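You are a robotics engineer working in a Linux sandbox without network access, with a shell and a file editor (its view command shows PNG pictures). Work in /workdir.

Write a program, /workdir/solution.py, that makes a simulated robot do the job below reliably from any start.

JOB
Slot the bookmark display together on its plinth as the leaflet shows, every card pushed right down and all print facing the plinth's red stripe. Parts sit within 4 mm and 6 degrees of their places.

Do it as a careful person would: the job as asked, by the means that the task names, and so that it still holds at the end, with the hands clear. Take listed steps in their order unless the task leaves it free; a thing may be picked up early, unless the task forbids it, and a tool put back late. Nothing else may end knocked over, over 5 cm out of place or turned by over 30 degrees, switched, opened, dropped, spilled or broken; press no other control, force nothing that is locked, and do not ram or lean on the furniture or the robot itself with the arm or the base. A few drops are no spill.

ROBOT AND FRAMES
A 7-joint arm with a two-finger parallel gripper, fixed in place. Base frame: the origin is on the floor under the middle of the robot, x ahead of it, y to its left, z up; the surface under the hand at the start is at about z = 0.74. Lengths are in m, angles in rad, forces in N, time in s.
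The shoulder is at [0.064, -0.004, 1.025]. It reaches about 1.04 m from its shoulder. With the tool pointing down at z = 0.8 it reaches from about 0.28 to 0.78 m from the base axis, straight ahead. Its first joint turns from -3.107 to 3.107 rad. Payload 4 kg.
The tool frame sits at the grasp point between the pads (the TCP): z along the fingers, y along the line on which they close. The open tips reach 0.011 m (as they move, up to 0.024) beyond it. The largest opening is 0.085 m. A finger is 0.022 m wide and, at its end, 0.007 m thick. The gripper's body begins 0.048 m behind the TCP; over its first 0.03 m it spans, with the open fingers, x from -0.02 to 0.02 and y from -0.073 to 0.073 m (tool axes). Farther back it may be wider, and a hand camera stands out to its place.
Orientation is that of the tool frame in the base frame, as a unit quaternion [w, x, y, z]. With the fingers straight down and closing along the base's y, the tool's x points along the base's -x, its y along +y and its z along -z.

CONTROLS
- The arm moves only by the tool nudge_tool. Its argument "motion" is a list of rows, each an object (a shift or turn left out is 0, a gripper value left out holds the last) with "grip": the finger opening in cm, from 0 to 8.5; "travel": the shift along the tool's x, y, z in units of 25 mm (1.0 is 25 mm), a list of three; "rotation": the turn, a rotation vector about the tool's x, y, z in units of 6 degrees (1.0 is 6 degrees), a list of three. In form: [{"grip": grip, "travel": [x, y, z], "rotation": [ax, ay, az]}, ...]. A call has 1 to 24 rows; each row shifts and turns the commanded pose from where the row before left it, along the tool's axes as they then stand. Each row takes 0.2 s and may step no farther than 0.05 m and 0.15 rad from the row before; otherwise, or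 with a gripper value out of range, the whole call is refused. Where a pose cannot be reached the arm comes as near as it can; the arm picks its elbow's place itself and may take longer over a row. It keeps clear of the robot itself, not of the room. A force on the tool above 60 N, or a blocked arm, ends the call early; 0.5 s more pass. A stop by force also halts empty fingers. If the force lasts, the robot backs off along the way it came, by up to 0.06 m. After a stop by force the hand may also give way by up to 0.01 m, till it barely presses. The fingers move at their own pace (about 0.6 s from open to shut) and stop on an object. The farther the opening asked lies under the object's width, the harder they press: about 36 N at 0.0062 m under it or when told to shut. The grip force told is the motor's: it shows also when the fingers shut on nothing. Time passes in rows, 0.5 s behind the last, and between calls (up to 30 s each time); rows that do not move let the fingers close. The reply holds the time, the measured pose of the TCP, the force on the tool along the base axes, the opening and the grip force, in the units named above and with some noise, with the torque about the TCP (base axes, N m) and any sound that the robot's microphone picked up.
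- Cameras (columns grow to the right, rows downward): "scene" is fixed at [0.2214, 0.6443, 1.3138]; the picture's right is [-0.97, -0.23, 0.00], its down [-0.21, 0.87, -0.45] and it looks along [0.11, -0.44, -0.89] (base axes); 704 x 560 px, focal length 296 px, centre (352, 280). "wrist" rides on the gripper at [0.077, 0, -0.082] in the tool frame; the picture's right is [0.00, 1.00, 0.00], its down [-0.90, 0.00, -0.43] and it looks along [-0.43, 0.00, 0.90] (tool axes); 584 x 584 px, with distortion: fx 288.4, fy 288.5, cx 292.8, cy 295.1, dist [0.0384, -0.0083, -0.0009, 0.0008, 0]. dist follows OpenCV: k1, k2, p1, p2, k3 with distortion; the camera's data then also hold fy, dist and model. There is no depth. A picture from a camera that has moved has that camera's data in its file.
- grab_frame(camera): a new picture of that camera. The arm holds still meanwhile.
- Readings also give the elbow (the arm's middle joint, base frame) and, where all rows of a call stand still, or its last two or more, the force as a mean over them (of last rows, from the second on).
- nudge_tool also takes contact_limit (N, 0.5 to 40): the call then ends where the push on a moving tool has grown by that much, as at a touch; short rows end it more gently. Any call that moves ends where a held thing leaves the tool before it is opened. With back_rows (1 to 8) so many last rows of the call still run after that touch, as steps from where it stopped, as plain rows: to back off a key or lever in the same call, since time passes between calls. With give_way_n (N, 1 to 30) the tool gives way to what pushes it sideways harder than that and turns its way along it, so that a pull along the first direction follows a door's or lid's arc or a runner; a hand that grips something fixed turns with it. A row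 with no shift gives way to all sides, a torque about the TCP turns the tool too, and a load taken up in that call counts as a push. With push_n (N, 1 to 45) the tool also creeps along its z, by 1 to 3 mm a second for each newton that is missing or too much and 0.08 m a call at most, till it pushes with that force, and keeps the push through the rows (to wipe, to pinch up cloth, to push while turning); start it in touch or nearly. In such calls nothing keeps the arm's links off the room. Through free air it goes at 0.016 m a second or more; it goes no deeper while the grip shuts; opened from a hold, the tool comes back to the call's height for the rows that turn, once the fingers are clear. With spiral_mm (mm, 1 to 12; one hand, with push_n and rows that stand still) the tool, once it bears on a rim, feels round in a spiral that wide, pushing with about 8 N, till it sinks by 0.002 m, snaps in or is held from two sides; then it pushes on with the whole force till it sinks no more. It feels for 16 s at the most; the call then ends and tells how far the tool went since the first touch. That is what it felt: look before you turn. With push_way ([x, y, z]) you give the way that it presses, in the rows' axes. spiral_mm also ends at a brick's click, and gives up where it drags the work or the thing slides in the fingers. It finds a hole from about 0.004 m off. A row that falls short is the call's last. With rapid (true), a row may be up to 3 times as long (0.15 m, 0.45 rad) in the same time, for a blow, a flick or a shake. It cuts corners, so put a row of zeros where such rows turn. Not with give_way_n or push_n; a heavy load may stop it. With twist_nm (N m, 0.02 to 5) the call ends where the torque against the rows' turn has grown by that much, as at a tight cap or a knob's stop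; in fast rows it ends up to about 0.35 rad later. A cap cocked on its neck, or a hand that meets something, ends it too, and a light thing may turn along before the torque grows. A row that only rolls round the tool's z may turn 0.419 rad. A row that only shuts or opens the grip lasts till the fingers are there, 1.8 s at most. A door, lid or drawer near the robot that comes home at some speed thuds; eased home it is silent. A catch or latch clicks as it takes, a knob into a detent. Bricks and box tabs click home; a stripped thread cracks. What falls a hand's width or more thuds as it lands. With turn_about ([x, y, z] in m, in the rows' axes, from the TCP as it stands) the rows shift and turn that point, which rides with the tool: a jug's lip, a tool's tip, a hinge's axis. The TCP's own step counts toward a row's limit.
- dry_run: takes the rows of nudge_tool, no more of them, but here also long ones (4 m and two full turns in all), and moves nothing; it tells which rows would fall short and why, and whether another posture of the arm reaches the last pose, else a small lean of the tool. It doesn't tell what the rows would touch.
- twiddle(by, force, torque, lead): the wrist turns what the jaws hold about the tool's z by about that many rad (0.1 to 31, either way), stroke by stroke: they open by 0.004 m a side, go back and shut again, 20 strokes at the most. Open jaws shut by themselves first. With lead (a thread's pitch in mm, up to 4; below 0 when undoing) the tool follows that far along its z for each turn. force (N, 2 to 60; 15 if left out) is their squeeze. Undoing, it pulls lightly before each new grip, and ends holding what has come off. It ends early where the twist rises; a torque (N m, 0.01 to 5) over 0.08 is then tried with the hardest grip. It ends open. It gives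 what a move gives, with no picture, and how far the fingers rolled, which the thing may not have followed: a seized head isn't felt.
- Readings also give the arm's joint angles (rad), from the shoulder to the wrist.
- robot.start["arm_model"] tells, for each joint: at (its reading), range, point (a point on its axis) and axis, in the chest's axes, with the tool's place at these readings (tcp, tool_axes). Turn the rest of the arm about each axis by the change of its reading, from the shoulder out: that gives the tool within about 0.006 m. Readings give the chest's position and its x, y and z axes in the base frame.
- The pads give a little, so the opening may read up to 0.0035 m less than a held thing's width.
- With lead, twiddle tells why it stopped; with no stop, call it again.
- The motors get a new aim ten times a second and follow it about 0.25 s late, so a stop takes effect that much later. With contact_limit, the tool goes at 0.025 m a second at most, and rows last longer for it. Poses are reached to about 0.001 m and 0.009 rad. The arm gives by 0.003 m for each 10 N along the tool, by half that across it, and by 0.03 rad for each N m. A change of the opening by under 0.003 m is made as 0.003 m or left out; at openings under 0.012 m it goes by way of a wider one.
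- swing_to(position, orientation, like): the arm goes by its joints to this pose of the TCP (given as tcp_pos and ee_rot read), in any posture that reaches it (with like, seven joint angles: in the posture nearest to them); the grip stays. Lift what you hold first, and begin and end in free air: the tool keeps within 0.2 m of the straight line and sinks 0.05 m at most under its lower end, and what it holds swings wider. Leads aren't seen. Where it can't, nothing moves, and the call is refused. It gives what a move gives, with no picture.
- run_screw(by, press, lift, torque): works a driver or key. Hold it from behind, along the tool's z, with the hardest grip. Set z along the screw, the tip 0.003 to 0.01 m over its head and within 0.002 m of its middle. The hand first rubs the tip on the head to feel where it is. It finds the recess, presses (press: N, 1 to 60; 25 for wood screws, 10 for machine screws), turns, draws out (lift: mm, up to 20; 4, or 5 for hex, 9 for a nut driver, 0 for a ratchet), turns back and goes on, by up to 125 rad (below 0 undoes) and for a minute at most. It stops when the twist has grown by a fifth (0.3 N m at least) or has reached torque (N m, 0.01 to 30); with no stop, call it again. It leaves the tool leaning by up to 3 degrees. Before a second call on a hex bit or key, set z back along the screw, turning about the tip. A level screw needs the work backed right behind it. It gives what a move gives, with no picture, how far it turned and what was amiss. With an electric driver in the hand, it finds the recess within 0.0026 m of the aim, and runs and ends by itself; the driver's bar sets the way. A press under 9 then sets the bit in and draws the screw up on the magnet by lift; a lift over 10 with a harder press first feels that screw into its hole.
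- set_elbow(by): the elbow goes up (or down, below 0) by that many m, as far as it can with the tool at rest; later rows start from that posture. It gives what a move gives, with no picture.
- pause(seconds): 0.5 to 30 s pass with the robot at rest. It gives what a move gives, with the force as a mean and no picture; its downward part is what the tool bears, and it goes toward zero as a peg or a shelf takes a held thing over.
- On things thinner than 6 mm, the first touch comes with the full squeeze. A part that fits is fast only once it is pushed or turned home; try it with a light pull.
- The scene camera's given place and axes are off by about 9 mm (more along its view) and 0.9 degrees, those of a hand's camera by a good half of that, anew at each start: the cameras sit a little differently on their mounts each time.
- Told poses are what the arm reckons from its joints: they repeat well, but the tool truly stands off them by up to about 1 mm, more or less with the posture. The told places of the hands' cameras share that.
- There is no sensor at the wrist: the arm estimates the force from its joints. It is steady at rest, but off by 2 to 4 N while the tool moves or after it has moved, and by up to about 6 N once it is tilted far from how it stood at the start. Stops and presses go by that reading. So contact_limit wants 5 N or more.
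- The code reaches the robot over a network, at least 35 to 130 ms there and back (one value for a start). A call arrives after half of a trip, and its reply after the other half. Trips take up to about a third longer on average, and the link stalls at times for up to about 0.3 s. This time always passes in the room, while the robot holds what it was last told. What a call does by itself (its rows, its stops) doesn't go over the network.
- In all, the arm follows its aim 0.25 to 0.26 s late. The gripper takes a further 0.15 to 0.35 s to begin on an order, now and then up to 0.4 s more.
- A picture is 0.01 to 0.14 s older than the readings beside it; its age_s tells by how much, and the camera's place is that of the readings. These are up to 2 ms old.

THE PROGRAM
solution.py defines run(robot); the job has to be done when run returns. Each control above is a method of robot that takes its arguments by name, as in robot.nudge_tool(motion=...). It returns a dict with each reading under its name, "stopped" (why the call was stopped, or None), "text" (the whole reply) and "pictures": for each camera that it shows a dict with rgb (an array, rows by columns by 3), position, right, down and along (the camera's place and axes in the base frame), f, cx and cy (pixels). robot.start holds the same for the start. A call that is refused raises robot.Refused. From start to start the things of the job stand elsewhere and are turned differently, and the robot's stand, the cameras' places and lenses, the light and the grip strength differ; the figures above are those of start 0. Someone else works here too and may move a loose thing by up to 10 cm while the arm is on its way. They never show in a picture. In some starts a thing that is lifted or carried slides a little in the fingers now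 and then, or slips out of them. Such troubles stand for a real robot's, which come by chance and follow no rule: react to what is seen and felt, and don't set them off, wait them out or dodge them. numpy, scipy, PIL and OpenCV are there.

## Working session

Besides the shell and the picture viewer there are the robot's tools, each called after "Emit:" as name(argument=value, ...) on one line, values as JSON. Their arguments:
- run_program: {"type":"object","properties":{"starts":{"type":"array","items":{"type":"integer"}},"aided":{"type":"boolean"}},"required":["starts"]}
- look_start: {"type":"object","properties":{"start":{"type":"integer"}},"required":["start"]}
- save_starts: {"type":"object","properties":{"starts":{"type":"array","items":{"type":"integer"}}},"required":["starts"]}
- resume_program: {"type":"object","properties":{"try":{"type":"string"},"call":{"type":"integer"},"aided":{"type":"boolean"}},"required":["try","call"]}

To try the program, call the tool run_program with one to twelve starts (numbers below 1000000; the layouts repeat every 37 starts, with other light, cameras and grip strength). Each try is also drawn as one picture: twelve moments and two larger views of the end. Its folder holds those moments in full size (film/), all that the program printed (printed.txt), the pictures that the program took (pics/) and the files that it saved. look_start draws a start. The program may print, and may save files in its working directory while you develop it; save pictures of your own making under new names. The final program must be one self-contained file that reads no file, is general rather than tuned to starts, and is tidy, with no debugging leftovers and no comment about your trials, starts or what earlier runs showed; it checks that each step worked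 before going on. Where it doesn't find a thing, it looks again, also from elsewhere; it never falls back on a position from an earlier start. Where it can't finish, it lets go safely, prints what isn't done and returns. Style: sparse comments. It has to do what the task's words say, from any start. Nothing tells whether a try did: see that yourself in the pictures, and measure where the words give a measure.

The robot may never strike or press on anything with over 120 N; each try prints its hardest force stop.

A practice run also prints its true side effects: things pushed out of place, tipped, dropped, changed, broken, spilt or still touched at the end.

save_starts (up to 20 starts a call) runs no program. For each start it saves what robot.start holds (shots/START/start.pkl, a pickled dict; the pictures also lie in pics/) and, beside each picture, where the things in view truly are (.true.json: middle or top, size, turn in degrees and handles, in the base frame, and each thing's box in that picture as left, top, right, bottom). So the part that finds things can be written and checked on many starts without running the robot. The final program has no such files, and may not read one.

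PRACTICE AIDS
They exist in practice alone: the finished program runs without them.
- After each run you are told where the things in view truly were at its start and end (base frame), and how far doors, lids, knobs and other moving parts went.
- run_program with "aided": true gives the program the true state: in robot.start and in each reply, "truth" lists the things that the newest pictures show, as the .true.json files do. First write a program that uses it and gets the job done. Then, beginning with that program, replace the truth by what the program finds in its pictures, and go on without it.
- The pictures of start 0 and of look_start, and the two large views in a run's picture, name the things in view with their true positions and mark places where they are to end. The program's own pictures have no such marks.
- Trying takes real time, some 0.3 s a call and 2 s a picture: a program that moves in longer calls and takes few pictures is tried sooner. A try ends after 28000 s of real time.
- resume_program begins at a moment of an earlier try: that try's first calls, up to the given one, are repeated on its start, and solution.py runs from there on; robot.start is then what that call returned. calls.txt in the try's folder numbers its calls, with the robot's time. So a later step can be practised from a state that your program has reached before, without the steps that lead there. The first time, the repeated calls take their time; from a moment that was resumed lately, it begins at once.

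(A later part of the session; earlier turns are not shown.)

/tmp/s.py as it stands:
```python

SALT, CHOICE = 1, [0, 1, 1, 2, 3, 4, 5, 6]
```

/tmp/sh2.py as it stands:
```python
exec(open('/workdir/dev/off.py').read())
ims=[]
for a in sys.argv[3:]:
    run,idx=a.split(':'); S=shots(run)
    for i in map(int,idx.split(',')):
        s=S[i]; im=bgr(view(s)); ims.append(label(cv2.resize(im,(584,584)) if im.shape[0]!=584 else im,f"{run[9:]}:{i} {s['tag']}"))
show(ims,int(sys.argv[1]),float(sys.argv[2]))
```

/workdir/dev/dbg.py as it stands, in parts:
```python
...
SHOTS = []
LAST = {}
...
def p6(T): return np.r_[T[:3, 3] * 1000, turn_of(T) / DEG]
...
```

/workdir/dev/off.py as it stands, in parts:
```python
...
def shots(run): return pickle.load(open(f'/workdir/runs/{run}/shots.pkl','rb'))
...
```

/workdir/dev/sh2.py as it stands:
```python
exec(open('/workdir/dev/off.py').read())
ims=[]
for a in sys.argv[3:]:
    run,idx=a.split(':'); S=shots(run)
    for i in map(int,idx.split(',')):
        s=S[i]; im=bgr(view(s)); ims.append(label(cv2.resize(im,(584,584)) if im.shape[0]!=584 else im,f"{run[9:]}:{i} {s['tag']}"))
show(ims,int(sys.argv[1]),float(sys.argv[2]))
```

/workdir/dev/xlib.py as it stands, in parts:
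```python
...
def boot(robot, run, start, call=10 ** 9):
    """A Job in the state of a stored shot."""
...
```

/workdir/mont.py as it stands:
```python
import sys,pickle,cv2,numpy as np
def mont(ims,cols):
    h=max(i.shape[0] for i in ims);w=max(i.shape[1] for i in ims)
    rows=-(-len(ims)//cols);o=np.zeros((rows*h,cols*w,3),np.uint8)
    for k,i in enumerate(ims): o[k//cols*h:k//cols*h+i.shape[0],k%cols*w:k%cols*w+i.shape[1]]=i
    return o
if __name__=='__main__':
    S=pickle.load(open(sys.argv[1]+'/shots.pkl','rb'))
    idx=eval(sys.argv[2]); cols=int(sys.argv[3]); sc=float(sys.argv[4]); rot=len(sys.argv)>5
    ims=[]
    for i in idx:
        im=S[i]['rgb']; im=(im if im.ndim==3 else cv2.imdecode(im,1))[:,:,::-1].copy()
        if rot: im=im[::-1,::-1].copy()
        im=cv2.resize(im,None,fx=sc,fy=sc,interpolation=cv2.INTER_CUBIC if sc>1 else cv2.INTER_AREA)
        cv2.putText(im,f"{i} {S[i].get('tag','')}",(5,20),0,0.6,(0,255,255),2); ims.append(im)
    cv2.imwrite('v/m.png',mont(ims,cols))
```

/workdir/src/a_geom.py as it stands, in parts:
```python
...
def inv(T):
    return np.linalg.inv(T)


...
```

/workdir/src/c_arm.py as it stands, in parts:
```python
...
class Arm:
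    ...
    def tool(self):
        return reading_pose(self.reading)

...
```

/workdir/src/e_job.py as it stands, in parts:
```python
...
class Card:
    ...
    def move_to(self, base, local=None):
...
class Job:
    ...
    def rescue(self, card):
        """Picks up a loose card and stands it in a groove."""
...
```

```bash
cd /workdir; cat runs/049_start21/printed.txt; grep -n "" runs/049_start21/log.txt | sed -n '/DROP/,$p' | grep -v "swing like" | cut -c1-220 | head -150
```

```text
  feel side card 1
  no lift side card 2 call 67
DROP side card 2 ['carry', 'fetch', 'place'] t 164.0 [0.302, 0.4365, 0.9987] call 80
  seek side card 2 calls 82-96 32s base None true[-0.3  0.5  1.1] yaw -21.6 tilt 70/70
  plan cost 7.9 open 0.02 pitch -42 at [-63.5  14.6  56.1] askew 0 lean 44 4s
  rescue side card 2 calls 96-103 40s base None 
  seek side card 2 calls 103-118 36s base None true[-0.2  0.2  1. ] yaw -21.6 tilt 69/70
  plan cost 7.9 open 0.02 pitch -42 at [-63.5  14.6  56.1] askew 0 lean 44 3s
  rescue side card 2 calls 118-125 34s base None 
  seek side card 2 calls 125-140 36s base None true[-0.6  0.6  1.1] yaw -21.7 tilt 70/70
  plan cost 7.9 open 0.02 pitch -42 at [-63.5  14.6  56.1] askew 0 lean 44 8s
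  feel side card 2
DROP side card 2 ['watch', 'press', 'insert'] t 410.5 [0.1684, 0.449, 0.8389] call 162
  stand side card 2 calls 150-162 21s base None 
  rescue side card 2 calls 140-162 66s base None 
  seek side card 2 calls 164-185 59s base None true[ 0.3  0.6 -0.9] yaw -52.5 tilt 90/90
  plan cost 5.1 open 0.038 pitch -52 at [ 54.1  10.2 101.2] askew 0 lean 29 2s
  no sight side card 2 call 201
  stand side card 2 calls 195-207 16s base 1 
  rescue side card 2 calls 185-207 61s base 1 
  no locate side card 2 call 223
  refused swing_to ['look_round', 'seek'] it found no way there; nothing moved
  refused swing_to ['look_round', 'seek'] it found no way there; nothing moved
  seek side card 2 calls 223-248 73s base 1 true[ 0.2  0.5 -0.5] yaw -0.4 tilt 0/0
  no grab side card 2 call 255
  no grab side card 2 call 263
  no grab side card 2 call 271
  no grab side card 2 call 279
  no grab side card 2 call 287
  no grab side card 2 call 295
Not done: the side card 2 could not be slotted in
t 722.7 calls 295
113:  still_held DROPPED
114:DROP side card 2 ['carry', 'fetch', 'place'] t 164.0 [0.302, 0.4365, 0.9987] call 80
115:  carry DROPPED
116:  fetch DROPPED
117:-- seek
119:[26] look_round<seek<place t=170.0 call=84
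121:[27] look_round<seek<place t=174.5 call=86
123:[28] look_round<seek<place t=179.1 call=88
125:[29] crossview<wide_views<seek t=182.4 call=90
127:[30] overview<wide_views<seek t=188.8 call=92
129:[31] overview<wide_views<seek t=191.9 call=94
131:[32] crossview<wide_views<seek t=198.3 call=96
132:    fit plinth 3 0.73 4317 [ 1.7 -0.   0.3 -0.   0.   0. ] true[-1.2  0.2 -0.3] yaw -0.9 tilt 0/0
133:    fit groove 4 0.67 3701 [ 1.  -1.7 -0.6 -0.  -0.   0.9] 
134:    fit groove 8 0.59 5322 [ 0.3 -0.  -1.4  0.   0.   0.1] 
135:    fit groove 8 0.58 5311 [ 1.   4.2 -1.5  0.   0.   0.2] 
136:    fit groove 8 0.40 5348 [ 8.1  3.  -0.3 -0.   0.   4.5] 
137:    fit groove 8 0.45 5216 [-14.2   1.1  -0.3   0.    0.   -3.9] 
138:    fit groove 8 0.35 5154 [-0.5  8.8 -0.5  0.  -0.   6.8] 
139:    fit leaflet 1 0.63 1326 [-1.1  1.  -0.6 -0.   0.  -0.8] 
140:  take_stock -> None
141:    fit side 1 0.79 2469 [-0.  -0.5  0.6 -0.7 -0.2 -3.4] true[-0.4  0.6  1.1] yaw -21.7 tilt 70/70
142:    fit side 1 0.79 2486 [ 0.4 -3.9 -0.7  0.  -0.5  5.5] true[-0.3  0.5  1.1] yaw -21.6 tilt 70/70
143:    fit side 1 0.79 2465 [-0.9 -9.9 -0.1 -7.8  0.7 -7.2] true[-0.4  0.6  1.1] yaw -21.7 tilt 70/70
144:    fit side 1 0.72 2575 [ 0.4 -0.5  0.5 10.3  0.5 -1.6] true[-0.2 -1.2  1. ] yaw -21.7 tilt 68/70
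145:    fit side 1 0.16 2161 [-4.2  3.9 -3.3  0.7 -1.9  0.4] true[ -5.7 -24.5 -34.7] yaw 179.4 tilt 2/70
146:    fit side 1 0.12 1811 [-7.2  2.3  3.2 -0.5  4.2  1.5] true[   0.6 -125.1   -4.6] yaw -2.4 tilt 4/0
147:-- rescue
148:  plan cost 7.9 open 0.02 pitch -42 at [-63.5  14.6  56.1] askew 0 lean 44 4s
150:[33] rescue<place<place_once t=233.3 call=100
151:    fit side 1 0.90 201 [ 0.5  0.7 -0.4 -0.1 -0.  -0. ] true[-0.8 -0.3  1.5] yaw -21.6 tilt 69/70
152:-- seek
154:[34] look_round<seek<place t=246.7 call=106
156:[35] look_round<seek<place t=250.8 call=108
158:[36] look_round<seek<place t=255.5 call=110
160:[37] crossview<wide_views<seek t=258.8 call=112
162:[38] overview<wide_views<seek t=265.2 call=114
164:[39] overview<wide_views<seek t=268.3 call=116
166:[40] crossview<wide_views<seek t=274.7 call=118
167:    fit plinth 3 0.73 4511 [-0.2  0.1  0.3 -0.  -0.   0. ] true[-1.   0.2 -0.3] yaw -1.0 tilt 0/0
168:    fit groove 4 0.69 3622 [-0.1  0.  -0.6 -0.  -0.   0. ] 
169:    fit groove 8 0.61 5126 [ 0.3 -1.8 -1.3  0.   0.   0.8] 
170:    fit leaflet 1 0.65 1305 [ 0.1 -0.2 -0.4 -0.   0.  -0. ] 
171:  take_stock -> None
172:    fit side 1 0.79 2528 [-0.2 -0.3  0.2 -1.4  0.1 -1.3] true[-0.3  0.4  1. ] yaw -21.6 tilt 69/70
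173:    fit side 1 0.79 2518 [ 0.1 -7.4 -0.2 -1.9 -0.9  7.1] true[-0.3  0.3  1. ] yaw -21.6 tilt 69/70
174:    fit side 1 0.80 2550 [-0.1  0.5 -0.4  8.8  0.5 -1. ] true[-0.2  0.2  1. ] yaw -21.6 tilt 69/70
175:    fit side 1 0.76 2491 [ -1.2 -10.3   0.1 -11.1  -0.3 -11.4] true[-0.4  0.6  1. ] yaw -21.8 tilt 70/70
176:    fit side 1 0.79 2528 [-0.5 -0.7  0.5  0.  -0.   0.1] true[-0.3  0.4  1. ] yaw -21.6 tilt 69/70
177:    fit side 1 0.11 1955 [-5.   2.1  4.1 -3.7 -0.2  1.1] true[   3.  -127.3  -12.7] yaw -2.0 tilt 4/0
178:-- rescue
179:  plan cost 7.9 open 0.02 pitch -42 at [-63.5  14.6  56.1] askew 0 lean 44 3s
181:[41] rescue<place<place_once t=303.1 call=122
182:    fit side 1 0.88 199 [ 0.1  0.4 -0.4  0.   0.1 -0. ] true[-0.5 -0.1  1.4] yaw -21.6 tilt 69/70
183:-- seek
185:[42] look_round<seek<place t=316.6 call=128
187:[43] look_round<seek<place t=321.1 call=130
189:[44] look_round<seek<place t=325.5 call=132
191:[45] crossview<wide_views<seek t=328.8 call=134
193:[46] overview<wide_views<seek t=335.2 call=136
195:[47] overview<wide_views<seek t=338.4 call=138
197:[48] crossview<wide_views<seek t=344.8 call=140
198:    fit plinth 3 0.73 4489 [-0.1 -0.1  0.2 -0.  -0.  -0. ] true[-0.9  0.3 -0.2] yaw -1.0 tilt 0/0
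199:    fit groove 4 0.70 3631 [-0.1 -0.  -0.8 -0.  -0.   0. ] 
200:    fit groove 8 0.61 5162 [-0.2 -0.  -1.1  0.   0.  -0.1] 
201:    fit leaflet 1 0.64 1306 [ 0.   0.1 -0.5 -0.   0.   0. ] 
202:  take_stock -> None
203:    fit side 1 0.80 2504 [-0.6 -1.8 -0.2 -2.5  0.2 -1.5] true[-0.5  0.5  1.1] yaw -21.7 tilt 70/70
204:    fit side 1 0.80 2498 [-0.4 -9.4 -0.2 -9.7 -0.4 -9.7] true[-0.6  0.6  1.1] yaw -21.7 tilt 70/70
205:    fit side 1 0.79 2530 [-0.2 -1.4  0.8  7.5  0.7  0.9] true[-0.4  0.3  1.1] yaw -21.6 tilt 69/70
206:    fit side 1 0.79 2494 [-0.7 -2.  -0.6 -8.4 -1.2 -0.4] true[-0.7  0.8  1.1] yaw -21.7 tilt 70/70
207:    fit side 1 0.80 2508 [ 0.  -0.4  0.3  0.2  0.  -0. ] true[-0.5  0.5  1.1] yaw -21.7 tilt 70/70
208:    fit side 1 0.10 1937 [-4.9  1.2  6.3 -2.  -0.7  2.4] true[   0.5 -125.3  -11.2] yaw -3.3 tilt 2/0
209:-- rescue
210:  plan cost 7.9 open 0.02 pitch -42 at [-63.5  14.6  56.1] askew 0 lean 44 8s
212:[49] rescue<place<place_once t=374.4 call=144
213:    fit side 1 0.88 200 [ 0.2  0.5 -0.3 -0.1 -0.  -0. ] true[-0.8  0.1  1.4] yaw -21.7 tilt 70/70
214:-- stand
216:[50] watch<sight<insert t=401.4 call=155
217:    fit groove 4 0.88 564 [ 1.1  1.  -0.3 -0.  -0.  -0.1] 
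218:  sight -> True
219:    nudge_tool 8 8 tcp [0.1698, 0.447, 0.8364] F [-2.4, -2.2, 2.5] o 0.0044 STOP stopped in row 5: the force on the tool changed by as much as was asked; the commanded pos 
220:[51] watch<press<insert t=405.0 call=159
221:    gap 17.5 F [-2.3 -1.8  1.8]
222:    nudge_tool 3 None tcp [0.1684, 0.449, 0.8389] F [-0.9, -1.8, -0.6] o 0.0 STOP stopped in row 3: the held thing left the tool; the commanded pose is now the measured one 
223:  still_held DROPPED
224:DROP side card 2 ['watch', 'press', 'insert'] t 410.5 [0.1684, 0.449, 0.8389] call 162
225:  press DROPPED
226:  insert DROPPED
227:-- seek
229:[52] look_round<seek<place t=416.9 call=167
231:[53] look_round<seek<place t=421.0 call=169
233:[54] look_round<seek<place t=425.2 call=171
235:[55] crossview<wide_views<seek t=428.5 call=173
237:[56] overview<wide_views<seek t=434.9 call=175
239:[57] overview<wide_views<seek t=438.0 call=177
241:[58] crossview<wide_views<seek t=444.4 call=179
242:    fit plinth 3 0.66 3394 [-0.1  0.3  0.  -0.  -0.   0.1] true[-0.8 -0.  -0. ] yaw -1.0 tilt 0/0
243:    fit groove 4 0.71 3608 [ 0.2  0.1 -1.2  0.  -0.  -0. ] 
244:    fit groove 8 0.63 4966 [ 0.   0.3 -1.6  0.   0.   0. ] 
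245:    fit leaflet 1 0.88 908 [ 0.8 -1.1 -1.5 -0.  -0.   0.8] 
246:  take_stock -> None
247:    fit side 1 0.87 1846 [-0.3 -2.2  0.8 -0.6  0.2 -0.5] true[ 0.   0.7 -0.5] yaw -52.7 tilt 90/90
248:    fit side 1 0.88 1847 [ 0.  -0.1  1.2  8.1  0.3  6.9] true[ 0.   0.7 -0.5] yaw -52.7 tilt 90/90
249:    fit side 1 0.88 1841 [ 0.7 -5.6  0.6 -4.   0.1 -9.3] true[ 0.   0.7 -0.5] yaw -52.7 tilt 90/90
250:    fit side 1 0.87 1846 [-0.8  2.4  1.1  1.5 -1.8  6.8] true[ 0.   0.7 -0.5] yaw -52.7 tilt 90/90
251:    fit side 1 0.10 1909 [-6.7  6.1 -3.7  0.5 -1.7 -0.4] true[-74.6   0.1 -52.5] yaw 124.1 tilt 70/90
252:    fit side 1 0.16 1607 [ 2.4  2.  -2.7 -3.8 -1.9  1.5] true[  -4.2 -127.9   -6. ] yaw -2.6 tilt 4/0
254:[59] look_round<seek<place t=462.7 call=181
256:[60] look_round<seek<place t=467.1 call=183
258:[61] look_round<seek<place t=471.8 call=185
259:    fit side 1 0.86 1806 [-0.2 -1.9  0.5  0.5  0.2  0.8] true[ 0.3  0.6 -0.9] yaw -52.5 tilt 90/90
260:    fit side 1 0.86 1795 [ 0.5 -5.8 -1.4 -6.  -4.4  5.4] true[ 0.3  0.5 -0.9] yaw -52.5 tilt 90/90
261:    fit side 1 0.81 1852 [-3.7 -4.9  1.   4.3  1.7 11.7] true[ 0.3 -0.5 -1. ] yaw -52.5 tilt 90/90
262:    fit side 1 0.85 1766 [  0.5 -13.8   1.1 -13.8  -0.8  -9.9] true[ 0.3  0.6 -0.9] yaw -52.5 tilt 90/90
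263:    fit side 1 0.86 1806 [-0.1 -0.1  0.4 -0.2 -0.2  0.3] true[ 0.3  0.6 -0.9] yaw -52.5 tilt 90/90
264:-- rescue
265:  plan cost 5.1 open 0.038 pitch -52 at [ 54.1  10.2 101.2] askew 0 lean 29 2s
267:[62] rescue<place<place_once t=500.9 call=189
268:    fit side 1 0.71 162 [ 0.1 -0.1 -0.   0.2  0.1  0.1] true[ 0.1  0.9 -0.9] yaw -52.6 tilt 90/90
269:-- stand
271:[63] watch<sight<insert t=525.1 call=200
272:    fit groove 4 0.16 417 [-4.2 -7.  -0.  -0.  -0.  -0.1] 
273:  sight -> False
274:[64] watch<press<insert t=529.0 call=204
275:    gap -8.2 F [-1.3 -2.  -0.5]
276:  press -> True
277:  insert -> True
279:[65] close_look<locate<fetch t=542.2 call=211
280:    fit side 1 0.28 426 [ -9.2 -13.5  -0.1  -0.   -0.    6. ] true[-39.6  18.2  -0.4] yaw -6.4 tilt 0/0
282:[66] crossview<wide_views<locate t=549.4 call=214
284:[67] overview<wide_views<locate t=555.8 call=216
286:[68] overview<wide_views<locate t=558.9 call=218
288:[69] crossview<wide_views<locate t=565.3 call=220
289:    fit plinth 3 0.68 2643 [-0.7  0.3  1.6 -0.  -0.  -0.1] true[-0.1 -0.3 -1.6] yaw -0.9 tilt 0/0
290:    fit groove 5 0.27 2350 [-10.1   4.1   0.4   0.   -0.   -4.2] 
291:    fit groove 5 0.26 3133 [ 3.6 -4.  -2.2  0.  -0.  -2.2] 
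292:    fit groove 5 0.37 2575 [ 1.6  3.9 -0.3  0.  -0.  -2.8] 
293:    fit groove 5 0.16 3149 [-3.5 -7.4  0.4 -0.   0.   3.5] 
294:    fit groove 5 0.10 3134 [  9.6 -11.6  -0.2   0.    0.   -3.1] 
295:    fit groove 8 0.73 3392 [ 0.  -0.2 -1.6  0.   0.   0. ] 
296:    fit leaflet 1 0.90 788 [-0.  -0.2 -1.4 -0.  -0.  -0. ] 
297:  take_stock -> None
299:[70] close_look<locate<fetch t=576.7 call=223
300:    fit side 1 0.26 426 [ -9.7 -13.6  -0.1  -0.   -0.    6. ] true[-39.1  18.2  -0.4] yaw -6.4 tilt 0/0
301:  locate -> False
302:  fetch -> None
303:-- seek
305:[71] look_round<seek<place t=583.5 call=226
306:  refused swing_to ['look_round', 'seek'] it found no way there; nothing moved
```

```bash
cd /workdir; python dev/sh2.py 3 0.75 049_start27:41,42,43,44,45,46 && cp v/m.png v/m1.png; python dev/sh2.py 3 0.75 049_start21:50,51,62,63,64,65 && cp v/m.png v/m2.png; grep -n "" runs/049_start21/log.txt | sed -n '306,380p' | grep -v "swing like" | cut -c1-220; ls runs/049_start27
```

```text
306:  refused swing_to ['look_round', 'seek'] it found no way there; nothing moved
307:{'position': [0.32577026558177746, 0.46708260004891416, 1.04], 'orientation': [np.float64(0.08731527766627255), np.float64(0.8512541472024651), np.float64(0.4951895468036035), np.float64(-0.1500990735917698)], 'like'
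312:  refused swing_to ['look_round', 'seek'] it found no way there; nothing moved
313:{'position': [0.32577026558177746, 0.46708260004891416, 1.04], 'orientation': [np.float64(0.08731527766627255), np.float64(0.8512541472024651), np.float64(0.4951895468036035), np.float64(-0.1500990735917698)], 'like'
314:[72] look_round<seek<place t=591.8 call=232
316:[73] look_round<seek<place t=596.4 call=234
318:[74] crossview<wide_views<seek t=599.6 call=236
320:[75] overview<wide_views<seek t=606.0 call=238
322:[76] overview<wide_views<seek t=609.1 call=240
324:[77] crossview<wide_views<seek t=615.5 call=242
325:    fit plinth 3 0.71 4406 [ 0.8 -0.5  0.3 -0.  -0.   0. ] true[-0.9  0.2 -0.3] yaw -0.9 tilt 0/0
326:    fit groove 4 0.29 3697 [ 1.6 -6.8 -0.3 -0.  -0.   2.1] 
327:    fit groove 4 0.07 1264 [  9.  -11.3  -0.    0.   -0.    4.1] 
328:    fit groove 4 0.05 1047 [ 6.6 12.3 -0.   0.  -0.   6.5] 
329:    fit groove 4 0.08 1324 [ 11.8 -13.3  -0.1   0.   -0.   -2.3] 
330:    fit groove 4 0.12 1131 [-8.4  8.1 -0.1  0.   0.   5.4] 
331:    fit groove 8 0.59 4961 [ 0.   1.6 -1.9  0.   0.  -0.6] 
332:    fit groove 8 0.59 4952 [ 0.9  4.3 -1.5  0.   0.   0.4] 
333:    fit groove 8 0.44 5084 [14.4  1.3 -0.3  0.  -0.   4.4] 
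334:    fit groove 8 0.35 4782 [ 3.2  9.5 -0.4 -0.  -0.   7.2] 
335:    fit groove 8 0.42 4853 [-6.4  1.3 -1.8  0.   0.  -5.9] 
336:    fit leaflet 1 0.65 1208 [-1.   1.7 -0.8 -0.   0.  -0.8] 
337:  take_stock -> None
338:    fit side 1 0.72 2380 [ 1.2  3.7 -1.   0.8 -1.3 -0.8] true[0.5 0.6 0.9] yaw -0.6 tilt 0/0
339:    fit side 1 0.31 2172 [-2.8  1.3  3.8 -1.4 -2.1 -0.6] true[ 7.1 -2.7 -2.7] yaw -166.5 tilt 88/0
340:    fit side 1 0.26 2022 [ 4.   0.3  4.  -2.5  2.2  0.3] true[ 9.8 -8.1  8. ] yaw -173.7 tilt 85/0
341:    fit side 1 0.29 2123 [ 0.6 -1.9 -3.9  2.8  1.8  0.9] true[13.4 -2.5  9.2] yaw -177.5 tilt 73/0
342:    fit side 1 0.21 2105 [-6.5  4.6 -5.1  1.5 -0.3 -0.6] true[-43.6  -3.1   5. ] yaw 0.2 tilt 2/0
343:    fit side 1 0.12 1862 [-5.5  2.5  6.2 -2.4  2.1  0.7] true[   2.6 -126.8  -11.8] yaw -1.6 tilt 3/0
345:[78] look_round<seek<place t=641.5 call=244
347:[79] look_round<seek<place t=645.7 call=246
349:[80] look_round<seek<place t=650.1 call=248
350:    fit side 1 0.71 2373 [ 1.1  0.6  3.1  0.4 -1.7 -1.2] true[0.6 0.3 0.9] yaw -0.6 tilt 0/0
351:    fit side 1 0.72 2373 [-2.2  1.7 -5.1 -1.2  1.8 -2.3] true[0.5 0.3 0.8] yaw -0.7 tilt 0/0
352:    fit side 1 0.57 2375 [ 1.5  3.6 -7.8  1.4 -3.9 -3.6] true[ 0.5  0.3 -0.9] yaw -2.7 tilt 2/0
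353:    fit side 1 0.33 2222 [ 4.  -2.9  2.7  1.4  0.2  2.2] true[ 5.8  3.9 -2.4] yaw 48.7 tilt 94/0
354:    fit side 1 0.72 2372 [ 0.1  0.2 -0.  -0.2 -0.2  0. ] true[0.6 0.3 0.9] yaw -0.6 tilt 0/0
356:[81] close_look<locate<fetch t=667.1 call=251
357:    fit side 1 0.89 402 [-1.3  0.4 -0.9  0.3 -0.   0.5] true[1.5 0.3 0.4] yaw -0.9 tilt 0/0
358:  locate -> True
359:[82] grab<fetch<place t=668.8 call=253
360:    fit side 1 0.84 225 [ 0.6 -0.7 -0.2 -0.   0.  -0. ] true[ 0.9  0.8 -0.3] yaw -0.8 tilt 0/0
361:    nudge_tool 2 8 tcp [0.2584, 0.38, 0.8481] F [1.2, -0.7, 1.8] o 0.014 STOP stopped in row 2: the force on the tool changed by as much as was asked; the commanded pos 
362:  grab -> None
363:  fetch -> None
365:[83] close_look<locate<fetch t=677.0 call=259
366:    fit side 1 0.88 402 [-0.1  0.1 -0.9  0.3 -0.  -0.1] true[1.6 0.2 0.4] yaw -0.8 tilt 0/0
367:  locate -> True
368:[84] grab<fetch<place t=678.7 call=261
369:    fit side 1 0.79 228 [ 1.  -0.9 -0.  -0.   0.  -0.1] true[ 0.6  0.9 -0.5] yaw -0.6 tilt 0/0
370:    nudge_tool 2 8 tcp [0.2584, 0.3797, 0.8483] F [0.5, -2.7, 0.2] o 0.014 STOP stopped in row 2: the force on the tool changed by as much as was asked; the commanded pos 
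371:  grab -> None
372:  fetch -> None
374:[85] close_look<locate<fetch t=686.5 call=267
375:    fit side 1 0.90 402 [-0.1 -0.1 -0.8  0.2 -0.  -0. ] true[1.7 0.3 0.3] yaw -0.8 tilt 0/0
376:  locate -> True
377:[86] grab<fetch<place t=688.2 call=269
378:    fit side 1 0.86 228 [ 1.  -0.9 -0.1  0.   0.   0. ] true[ 0.7  1.  -0.4] yaw -0.8 tilt 0/0
379:    nudge_tool 2 8 tcp [0.2582, 0.3796, 0.8478] F [3.3, -1.1, 1.2] o 0.014 STOP stopped in row 2: the force on the tool changed by as much as was asked; the commanded pos 
380:  grab -> None
calls.txt
film
film.png
log.txt
pics
printed.txt
shots.pkl
solution.py
```

View /workdir/v/m1.png

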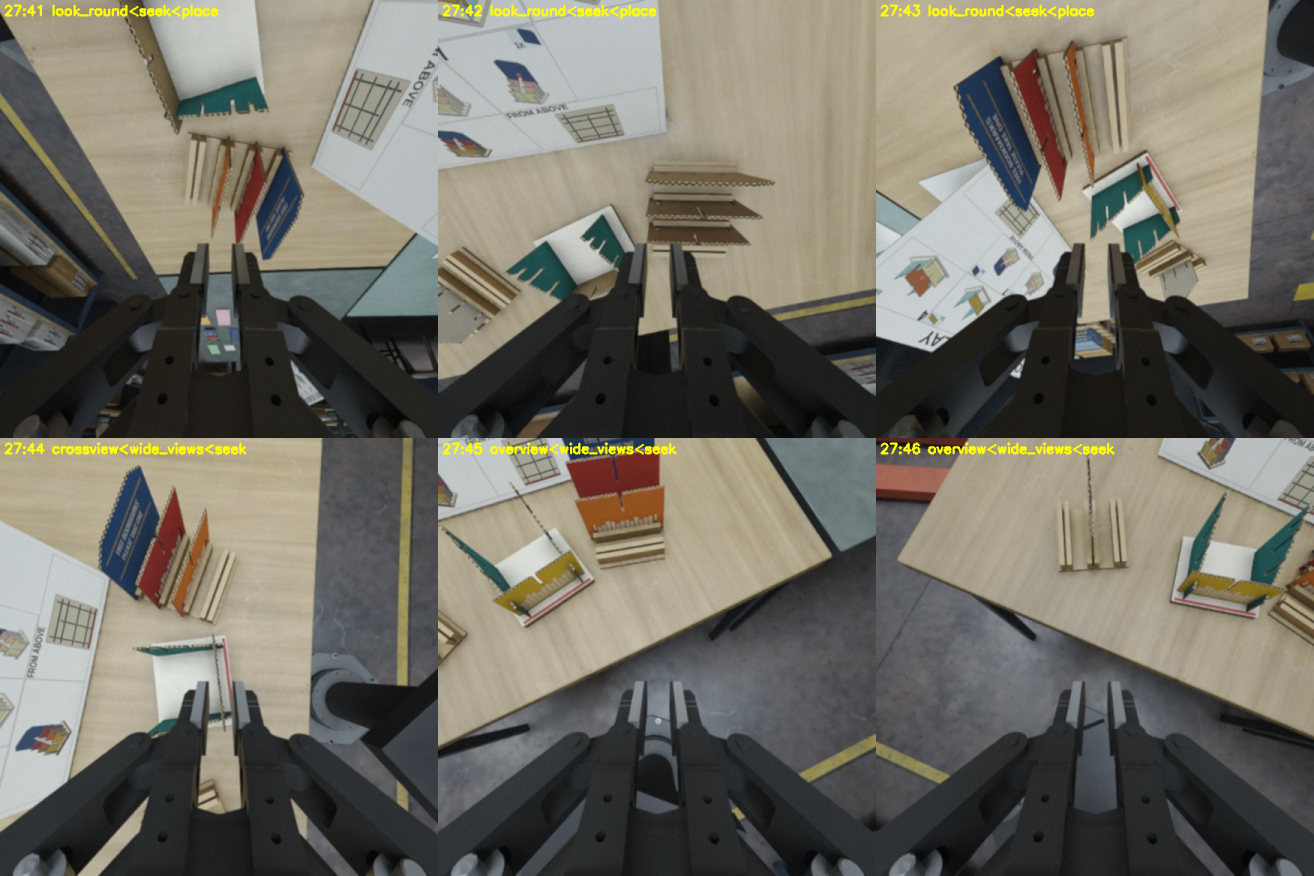

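View /workdir/v/m2.png

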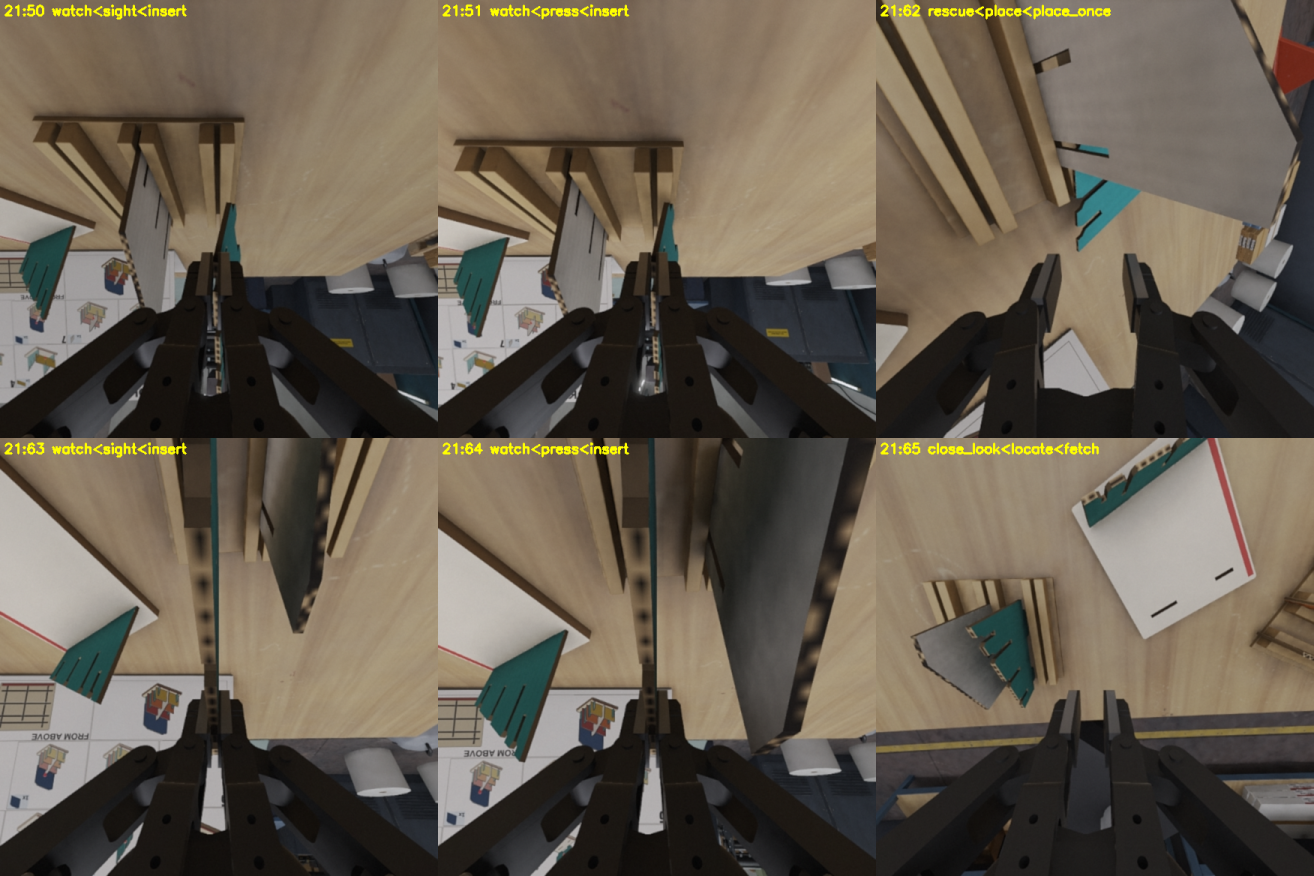

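```bash
cd /workdir; sed -n '97,104p;141,163p;186,208p' runs/049_start21/calls.txt | cut -c1-260; ls runs/049_start21/film runs/049_start21/pics | head -30; cat dev/off.py
```

```text
97 223.7 s nudge_tool
98 231.6 s swing_to
99 233.3 s nudge_tool
100 233.4 s grab_frame
101 235.2 s nudge_tool
102 237.8 s nudge_tool
103 238.7 s nudge_tool
104 240.7 s nudge_tool
141 364.6 s nudge_tool
142 372.6 s swing_to
143 374.4 s nudge_tool
144 374.5 s grab_frame
145 376.3 s nudge_tool
146 378.9 s nudge_tool
147 380.0 s nudge_tool
148 384.2 s nudge_tool
149 384.9 s nudge_tool
150 389.5 s nudge_tool
151 391.1 s nudge_tool
152 398.1 s swing_to
153 399.9 s nudge_tool
154 401.4 s nudge_tool
155 401.5 s grab_frame
156 402.3 s nudge_tool
157 403.2 s nudge_tool
158 405.0 s nudge_tool
159 405.1 s grab_frame
160 405.9 s nudge_tool
161 406.6 s nudge_tool
162 410.5 s nudge_tool
163 411.7 s nudge_tool
186 487.0 s nudge_tool
187 498.9 s swing_to
188 500.9 s nudge_tool
189 501.0 s grab_frame
190 502.8 s nudge_tool
191 505.4 s nudge_tool
192 506.7 s nudge_tool
193 511.7 s nudge_tool
194 512.5 s nudge_tool
195 517.0 s nudge_tool
196 519.1 s nudge_tool
197 521.2 s swing_to
198 523.5 s nudge_tool
199 525.1 s nudge_tool
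200 525.2 s grab_frame
201 526.0 s nudge_tool
202 526.9 s nudge_tool
203 529.0 s nudge_tool
204 529.1 s grab_frame
205 529.9 s nudge_tool
206 531.6 s nudge_tool
207 532.7 s nudge_tool
208 533.8 s nudge_tool
runs/049_start21/film:
00_0s.png
01_23s.png
02_52s.png
03_83s.png
04_133s.png
05_165s.png
06_238s.png
07_309s.png
08_384s.png
09_463s.png
10_585s.png
11_723s.png

runs/049_start21/pics:
000_scene.json
000_scene.png
000_wrist.json
000_wrist.png
002_scene.json
002_scene.png
006_wrist.json
006_wrist.png
010_wrist.json
010_wrist.png
015_wrist.json
015_wrist.png
020_wrist.json
020_wrist.png
024_wrist.json
import sys,glob,pickle,time,cv2,numpy as np
sys.path.insert(0,'/workdir')
from mont import mont
for f in sorted(glob.glob('/workdir/src/*.py')): exec(compile(open(f).read(),f,'exec'))
np.set_printoptions(precision=2, suppress=True, linewidth=200)
def p6(T): return np.r_[T[:3, 3] * 1000, turn_of(T) / DEG]
def shots(run): return pickle.load(open(f'/workdir/runs/{run}/shots.pkl','rb'))
def view(s,mount=None):
    rgb=s['rgb'] if s['rgb'].ndim==3 else cv2.imdecode(s['rgb'],1)
    T=s['told']
    v=View(dict(rgb=rgb,f=s['focal'][0],fy=s['focal'][1],cx=s['centre'][0],cy=s['centre'][1],dist=s['dist'],position=T[:3,3],right=T[:3,0],down=T[:3,1],along=T[:3,2]),None if s['tool'] is None else inv(T)@s['tool'],s['opening'])
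    v.mount=s['mount'] if mount is None else mount
    return v
def things(s):
    T={}
    for t in s['truth'] or []: T.setdefault(t['name'].split()[0],[]).append(t)
    return T
def tagged(S,tag): return [s for s in S if s['tag'].startswith(tag)]
def bgr(v): return np.ascontiguousarray(v.rgb[:,:,::-1].astype(np.uint8))
def label(im,t): cv2.putText(im,str(t),(5,20),0,0.6,(0,255,255),2); return im
def dots(im,uv,col=(255,0,255),sc=1,r=1):
    for p in uv: cv2.circle(im,(int(((p[0]+.5)*sc-.5)*16),int(((p[1]+.5)*sc-.5)*16)),r*12,col,-1,cv2.LINE_AA,4)
    return im
def show(ims,cols,sc=1,name='m'):
    o=mont(ims,cols); cv2.imwrite(f'/workdir/v/{name}.png',cv2.resize(o,None,fx=sc,fy=sc,interpolation=cv2.INTER_AREA) if sc!=1 else o)
RUNS=[r.split('/')[-1] for r in sorted(glob.glob('/workdir/runs/018_*'),key=lambda r:int(r.split('start')[1]))]
def true_card(t):
    k=t['name'].split()[0]
    o=SLABS[k].outline; mid=(o.min(0)+o.max(0))/2
    yaw=t['yaw']*DEG
    return k,flat_pose(*t['centre'],yaw)
def start_cards(S):
    T={}
    for s in tagged(S,'overview'):
        for k,v in things(s).items():
            if len(v)>=len(T.get(k,[])): T[k]=v
    out=[]
    for k in OUTLINES:
        for t in T.get(k,[]):
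            o=SLABS[k].outline; mid=(o.min(0)+o.max(0))/2
            out.append((k,flat_pose(*t['centre'][:2],0.746-o[:,1].min(),(t['yaw']+(90 if k in('side','divider') else 0))*DEG)@pose((-mid[0],0,0))))
    return out,T
TIER_RACK=[(k,flat_pose(0,n*MM,0,0)) for k,n in (('yellow',-72),('orange',-24),('red',24),('header',72))]
SIDE_RACK=[('side',flat_pose(0,-55*MM,11*MM,0)),('side',flat_pose(0,55*MM,11*MM,0)),('divider',flat_pose(0,0,0,0))]
def rails(parts): return [('rails',pose((0,T[1,3],0))) for k,T in parts]
```

```bash
cd /workdir; cat > dev/trk.py <<'EOF'

# practice only: redo a rescue from a stored state, printing where things truly are after each move
def run(robot):
    job = boot(robot, RUN, int(RUN.split('start')[1]))
    S = pickle.load(open(f'/workdir/runs/{RUN}/shots.pkl', 'rb'))
    card = next(c for c in job.cards if c.name == LAST['card'])
    card.move_to(None); card.pose = S[SHOT]['cards'][job.cards.index(card)][1]
    move = job.arm.move
    def m(*a, **k):
        r = move(*a, **k)
        tr = robot.grab_frame(camera='scene')['truth']
        print(len(a), k, r, 'tcp', np.round(job.arm.tool[:3, 3], 4).tolist(), 'err', p6(inv(job.arm.aim) @ job.arm.tool), 'F', job.arm.force, [(t['name'][:4], t['centre'], t['yaw']) for t in tr if t['name'].startswith(WATCH)])
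        return r
    job.arm.move = m
    try: job.rescue(card)
    except (Unfinished, Dropped) as why: print('Not done:', repr(why))
    finally: pickle.dump(SHOTS, open('shots.pkl', 'wb'))
EOF
echo "RUN, SHOT, WATCH = '049_start21', 62, ('divider', 'side')" > /tmp/s.py; ./mk dev/xlib.py dev/trk.py /tmp/s.py
```

```text
(no output)
```

Emit:
resume_program(try="049_start21", call=185, aided=true)

```text
start 21: the program ran to its end; ended at 522 s after 33 calls; force stops 0; side effects: none; picture: runs/050_start21/film.png
truly, at the start (base frame, m): display plinth middle [0.46, 0.324, 0.746], turned 73.0 degrees; yellow tier card middle [0.493, 0.083, 0.781], turned -72.0 degrees; orange tier card middle [0.538, 0.098, 0.793], turned -72.0 degrees; red tier card middle [0.584, 0.113, 0.804], turned -72.0 degrees; header card middle [0.629, 0.128, 0.818], turned -72.0 degrees; side card middle [0.289, 0.407, 0.809], turned -50.0 degrees; side card middle [0.218, 0.491, 0.809], turned -50.0 degrees; divider card middle [0.246, 0.442, 0.813], turned -50.0 degrees; grooved card holder middle [0.254, 0.449, 0.753], turned 40.0 degrees
truly, at the end (base frame, m): display plinth middle [0.458, 0.325, 0.746], turned 73.0 degrees; yellow tier card middle [0.493, 0.083, 0.781], turned -72.0 degrees; orange tier card middle [0.538, 0.098, 0.793], turned -72.0 degrees; red tier card middle [0.584, 0.113, 0.804], turned -72.0 degrees; header card middle [0.629, 0.128, 0.818], turned -72.0 degrees; side card middle [0.475, 0.384, 0.804], turned 73.0 degrees; side card middle [0.242, 0.388, 0.808], turned -49.0 degrees; divider card middle [0.235, 0.405, 0.813], turned -48.0 degrees; grooved card holder middle [0.243, 0.41, 0.753], turned 42.0 degrees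; bookmark display leaflet middle [0.655, 0.476, 0.873], turned -49.0 degrees; grooved card holder middle [0.561, 0.106, 0.753], turned -72.0 degrees
2.   0.8] [('side', [0.475, 0.384, 0.804], 73.0), ('side', [0.257, 0.496, 0.768], -85.0), ('divi', [0.247, 0.442, 0.813], -49.0)]
1 {'contact_limit': 8} True tcp [0.3372, 0.499, 0.8004] err [-0.4 -0.6  0.1  0.2 -0.  -0. ] F [-1.1  0.1  1.3] [('side', [0.475, 0.384, 0.804], 73.0), ('side', [0.257, 0.496, 0.768], -85.0), ('divi', [0.247, 0.442, 0.813], -49.0)]
1 {'contact_limit': 8, 'step': 0.003} True tcp [0.3275, 0.5149, 0.7775] err [ 0.3  0.1 -0.4  0.2 -0.  -0. ] F [-1.1  0.1  0.1] [('side', [0.475, 0.384, 0.804], 73.0), ('side', [0.257, 0.496, 0.768], -85.0), ('divi', [0.247, 0.442, 0.813], -49.0)]
22 {} True tcp [0.314, 0.5405, 0.8521] err [-0.   0.  -0.5 -0.1 -0.1  0.1] F [-0.2 -2.6  0.2] [('side', [0.475, 0.384, 0.804], 73.0), ('side', [0.261, 0.504, 0.862], -62.0), ('divi', [0.237, 0.404, 0.813], -48.0)]
1 {'contact_limit': 12} True tcp [0.3142, 0.54, 0.9517] err [ 0.1 -0.4 -0.3 -0.1 -0.1  0.1] F [-0.2 -0.6  0.9] [('side', [0.475, 0.384, 0.804], 73.0), ('side', [0.261, 0.503, 0.962], -62.0), ('divi', [0.237, 0.404, 0.813], -48.0)]
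1 {} True tcp [0.3147, 0.5408, 1.0802] err [-0.7 -0.5  0.6 -0.1 -0.1  0.1] F [ 0.7 -0.9  0.1] [('side', [0.475, 0.384, 0.804], 73.0), ('side', [0.262, 0.504, 1.09], -62.0), ('divi', [0.237, 0.404, 0.813], -48.0)]
1 {} True tcp [0.3356, 0.4467, 0.9242] err [0.6 0.3 0.2 0.1 0.1 0.2] F [-1.3 -1.1  0.5] [('side', [0.475, 0.384, 0.804], 73.0), ('side', [0.287, 0.405, 0.909], -49.0), ('divi', [0.237, 0.404, 0.813], -48.0)]
1 {'contact_limit': 12} True tcp [0.3357, 0.4464, 0.9005] err [ 0.6  0.  -0.1  0.1  0.1  0.2] F [-1.3 -2.  -0.9] [('side', [0.475, 0.384, 0.804], 73.0), ('side', [0.288, 0.405, 0.886], -49.0), ('divi', [0.237, 0.404, 0.813], -48.0)]
  no sight side card 2 call 24
1 {} True tcp [0.3361, 0.4471, 0.8959] err [-0.3  0.3 -0.2  0.1  0.1  0.2] F [-0.5 -1.4  1.4] [('side', [0.475, 0.384, 0.804], 73.0), ('side', [0.288, 0.406, 0.881], -49.0), ('divi', [0.237, 0.404, 0.813], -48.0)]
1 {'contact_limit': 8, 'step': 0.006} True tcp [0.3284, 0.4397, 0.8601] err [ 0.  -0.2  0.3  0.1  0.1  0. ] F [ 0.3 -1.3 -2. ] [('side', [0.475, 0.384, 0.804], 73.0), ('side', [0.281, 0.399, 0.84], -49.0), ('divi', [0.237, 0.404, 0.813], -48.0)]
1 {} True tcp [0.3072, 0.4206, 0.9135] err [-0.1 -0.2 -0.5  0.   0.   0. ] F [ 0.  -1.3 -1.4] [('side', [0.475, 0.384, 0.804], 73.0), ('side', [0.242, 0.388, 0.808], -49.0), ('divi', [0.235, 0.405, 0.813], -48.0)]
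  stand side card 2 calls 15-33 16s base 1 
  rescue side card 2 calls 0-33 50s base 1
```

```bash
cd /workdir; echo "RUN, SHOT, WATCH = '049_start21', 33, ('divider', 'side')" > /tmp/s.py; ./mk dev/xlib.py dev/trk.py /tmp/s.py; python dev/sh2.py 3 0.75 049_start21:26,28,33 049_start0:12,13,14 >/dev/null 2>&1; cat runs/049_start0/printed.txt runs/049_start8/printed.txt; grep -n "look_round" runs/049_start0/log.txt runs/049_start8/log.txt | cut -c1-100
```

```text
DROP side card 1 ['carry', 'fetch', 'place'] t 82.7 [0.3544, 0.5837, 0.9983] call 37
  refused swing_to ['look_round', 'seek'] it found no way there; nothing moved
  refused swing_to ['look_round', 'seek'] it found no way there; nothing moved
  seek side card 1 calls 39-63 69s base None true[ 0.6 -0.7 -0.7] yaw -150.6 tilt 92/92
  plan none 8s
  rescue side card 1 calls 63-63 0s base None 
Not done: the side card 1 lies where the fingers can't get round it
t 155.8 calls 63
DROP yellow tier ['carry', 'fetch', 'place'] t 161.8 [0.4665, 0.3479, 0.972] call 84
  seek yellow tier calls 86-107 60s base None true[-1.1  0.3 -0.3] yaw 0.3 tilt 95/95
  plan none 3s
  rescue yellow tier calls 107-107 0s base None 
Not done: the yellow tier lies where the fingers can't get round it
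t 223.9 calls 107
runs/049_start0/log.txt:68:[13] look_round<seek<place t=91.5 call=41
runs/049_start0/log.txt:70:[14] look_round<seek<place t=96.7 call=43
runs/049_start0/log.txt:72:[15] look_round<seek<place t=102.0 call=45
runs/049_start0/log.txt:97:[20] look_round<seek<place t=141.0 call=55
runs/049_start0/log.txt:98:  refused swing_to ['look_round', 'seek'] it found no way there; nothing 
runs/049_start0/log.txt:104:  refused swing_to ['look_round', 'seek'] it found no way there; nothing
runs/049_start0/log.txt:106:[21] look_round<seek<place t=150.6 call=61
runs/049_start0/log.txt:108:[22] look_round<seek<place t=155.8 call=63
runs/049_start8/log.txt:138:[29] look_round<seek<place t=166.6 call=89
runs/049_start8/log.txt:140:[30] look_round<seek<place t=171.3 call=91
runs/049_start8/log.txt:142:[31] look_round<seek<place t=176.0 call=93
runs/049_start8/log.txt:163:[36] look_round<seek<place t=213.6 call=103
runs/049_start8/log.txt:165:[37] look_round<seek<place t=218.8 call=105
runs/049_start8/log.txt:167:[38] look_round<seek<place t=223.9 call=107
```

Emit:
resume_program(try="049_start21", call=96, aided=true)

```text
start 21: the program ran to its end; ended at 217 s after 11 calls; force stops 0; side effects: none; picture: runs/051_start21/film.png
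truly, at the start (base frame, m): display plinth middle [0.46, 0.324, 0.746], turned 73.0 degrees; yellow tier card middle [0.493, 0.083, 0.781], turned -72.0 degrees; orange tier card middle [0.538, 0.098, 0.793], turned -72.0 degrees; red tier card middle [0.584, 0.113, 0.804], turned -72.0 degrees; header card middle [0.629, 0.128, 0.818], turned -72.0 degrees; side card middle [0.289, 0.407, 0.809], turned -50.0 degrees; side card middle [0.218, 0.491, 0.809], turned -50.0 degrees; divider card middle [0.246, 0.442, 0.813], turned -50.0 degrees; grooved card holder middle [0.254, 0.449, 0.753], turned 40.0 degrees
truly, at the end (base frame, m): display plinth middle [0.458, 0.325, 0.746], turned 73.0 degrees; yellow tier card middle [0.493, 0.083, 0.781], turned -72.0 degrees; orange tier card middle [0.538, 0.098, 0.793], turned -72.0 degrees; red tier card middle [0.584, 0.113, 0.804], turned -72.0 degrees; header card middle [0.629, 0.128, 0.818], turned -72.0 degrees; side card middle [0.475, 0.384, 0.804], turned 73.0 degrees; side card middle [0.308, 0.414, 0.771], turned 131.0 degrees; divider card middle [0.247, 0.441, 0.813], turned -49.0 degrees; grooved card holder middle [0.254, 0.448, 0.753], turned 41.0 degrees; bookmark display leaflet middle [0.655, 0.476, 0.873], turned -49.0 degrees
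  plan cost 7.9 open 0.02 pitch -42 at [-63.5  14.6  56.1] askew 0 lean 44 2s
1 {} True tcp [0.3376, 0.4984, 0.8481] err [ 4.  -1.6 -2.5  1.2  1.4  0.2] F [ 3.4  0.9 -1.5] [('side', [0.475, 0.384, 0.804], 73.0), ('side', [0.308, 0.414, 0.771], 131.0), ('divi', [0.247, 0.441, 0.813], -49.0)]
1 {'contact_limit': 8} True tcp [0.3395, 0.4847, 0.8219] err [ 4.2 -2.3 -2.8  1.2  1.3  0.3] F [1.2 1.2 0.4] [('side', [0.475, 0.384, 0.804], 73.0), ('side', [0.308, 0.414, 0.771], 131.0), ('divi', [0.247, 0.441, 0.813], -49.0)]
1 {'contact_limit': 8, 'step': 0.003} True tcp [0.3417, 0.4706, 0.795] err [ 4.6 -2.2 -2.4  1.2  1.3  0.3] F [ 2.3  0.3 -0.9] [('side', [0.475, 0.384, 0.804], 73.0), ('side', [0.308, 0.414, 0.771], 131.0), ('divi', [0.247, 0.441, 0.813], -49.0)]
1 {} True tcp [0.3377, 0.4973, 0.849] err [ 3.5 -0.9 -2.7  1.3  1.5  0.2] F [ 2.9  1.  -0.5] [('side', [0.475, 0.384, 0.804], 73.0), ('side', [0.308, 0.414, 0.771], 131.0), ('divi', [0.247, 0.441, 0.813], -49.0)]
  rescue side card 2 calls 0-11 19s base None
```

```bash
cd /workdir; ls runs | tail -3; wc -l src/*.py | tail -1; sed -n '/def swing/,/def raised/p' src/c_arm.py; python dev/sh2.py 3 0.75 049_start0:16,17,20 049_start8:33,34,36
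```

```text
049_start8
050_start21
051_start21
 1506 total
    def swing(self, T, like=None):
        """Goes by the joints, which also makes the robot's aim exact again. For free air only."""
        x, y, z, w = Rotation.from_matrix(T[:3, :3]).as_quat()
        like = np.clip(self.posture(T) if like is None else like, *self.limits.T)
        try:
            self.reading = self.robot.swing_to(position=T[:3, 3].tolist(), orientation=[w, x, y, z], like=like.tolist())
        except self.robot.Refused:
            return False
        self.aim = self.tool if self.reading["stopped"] else T
        return not self.reading["stopped"]

    def raised(self, T, height):
```

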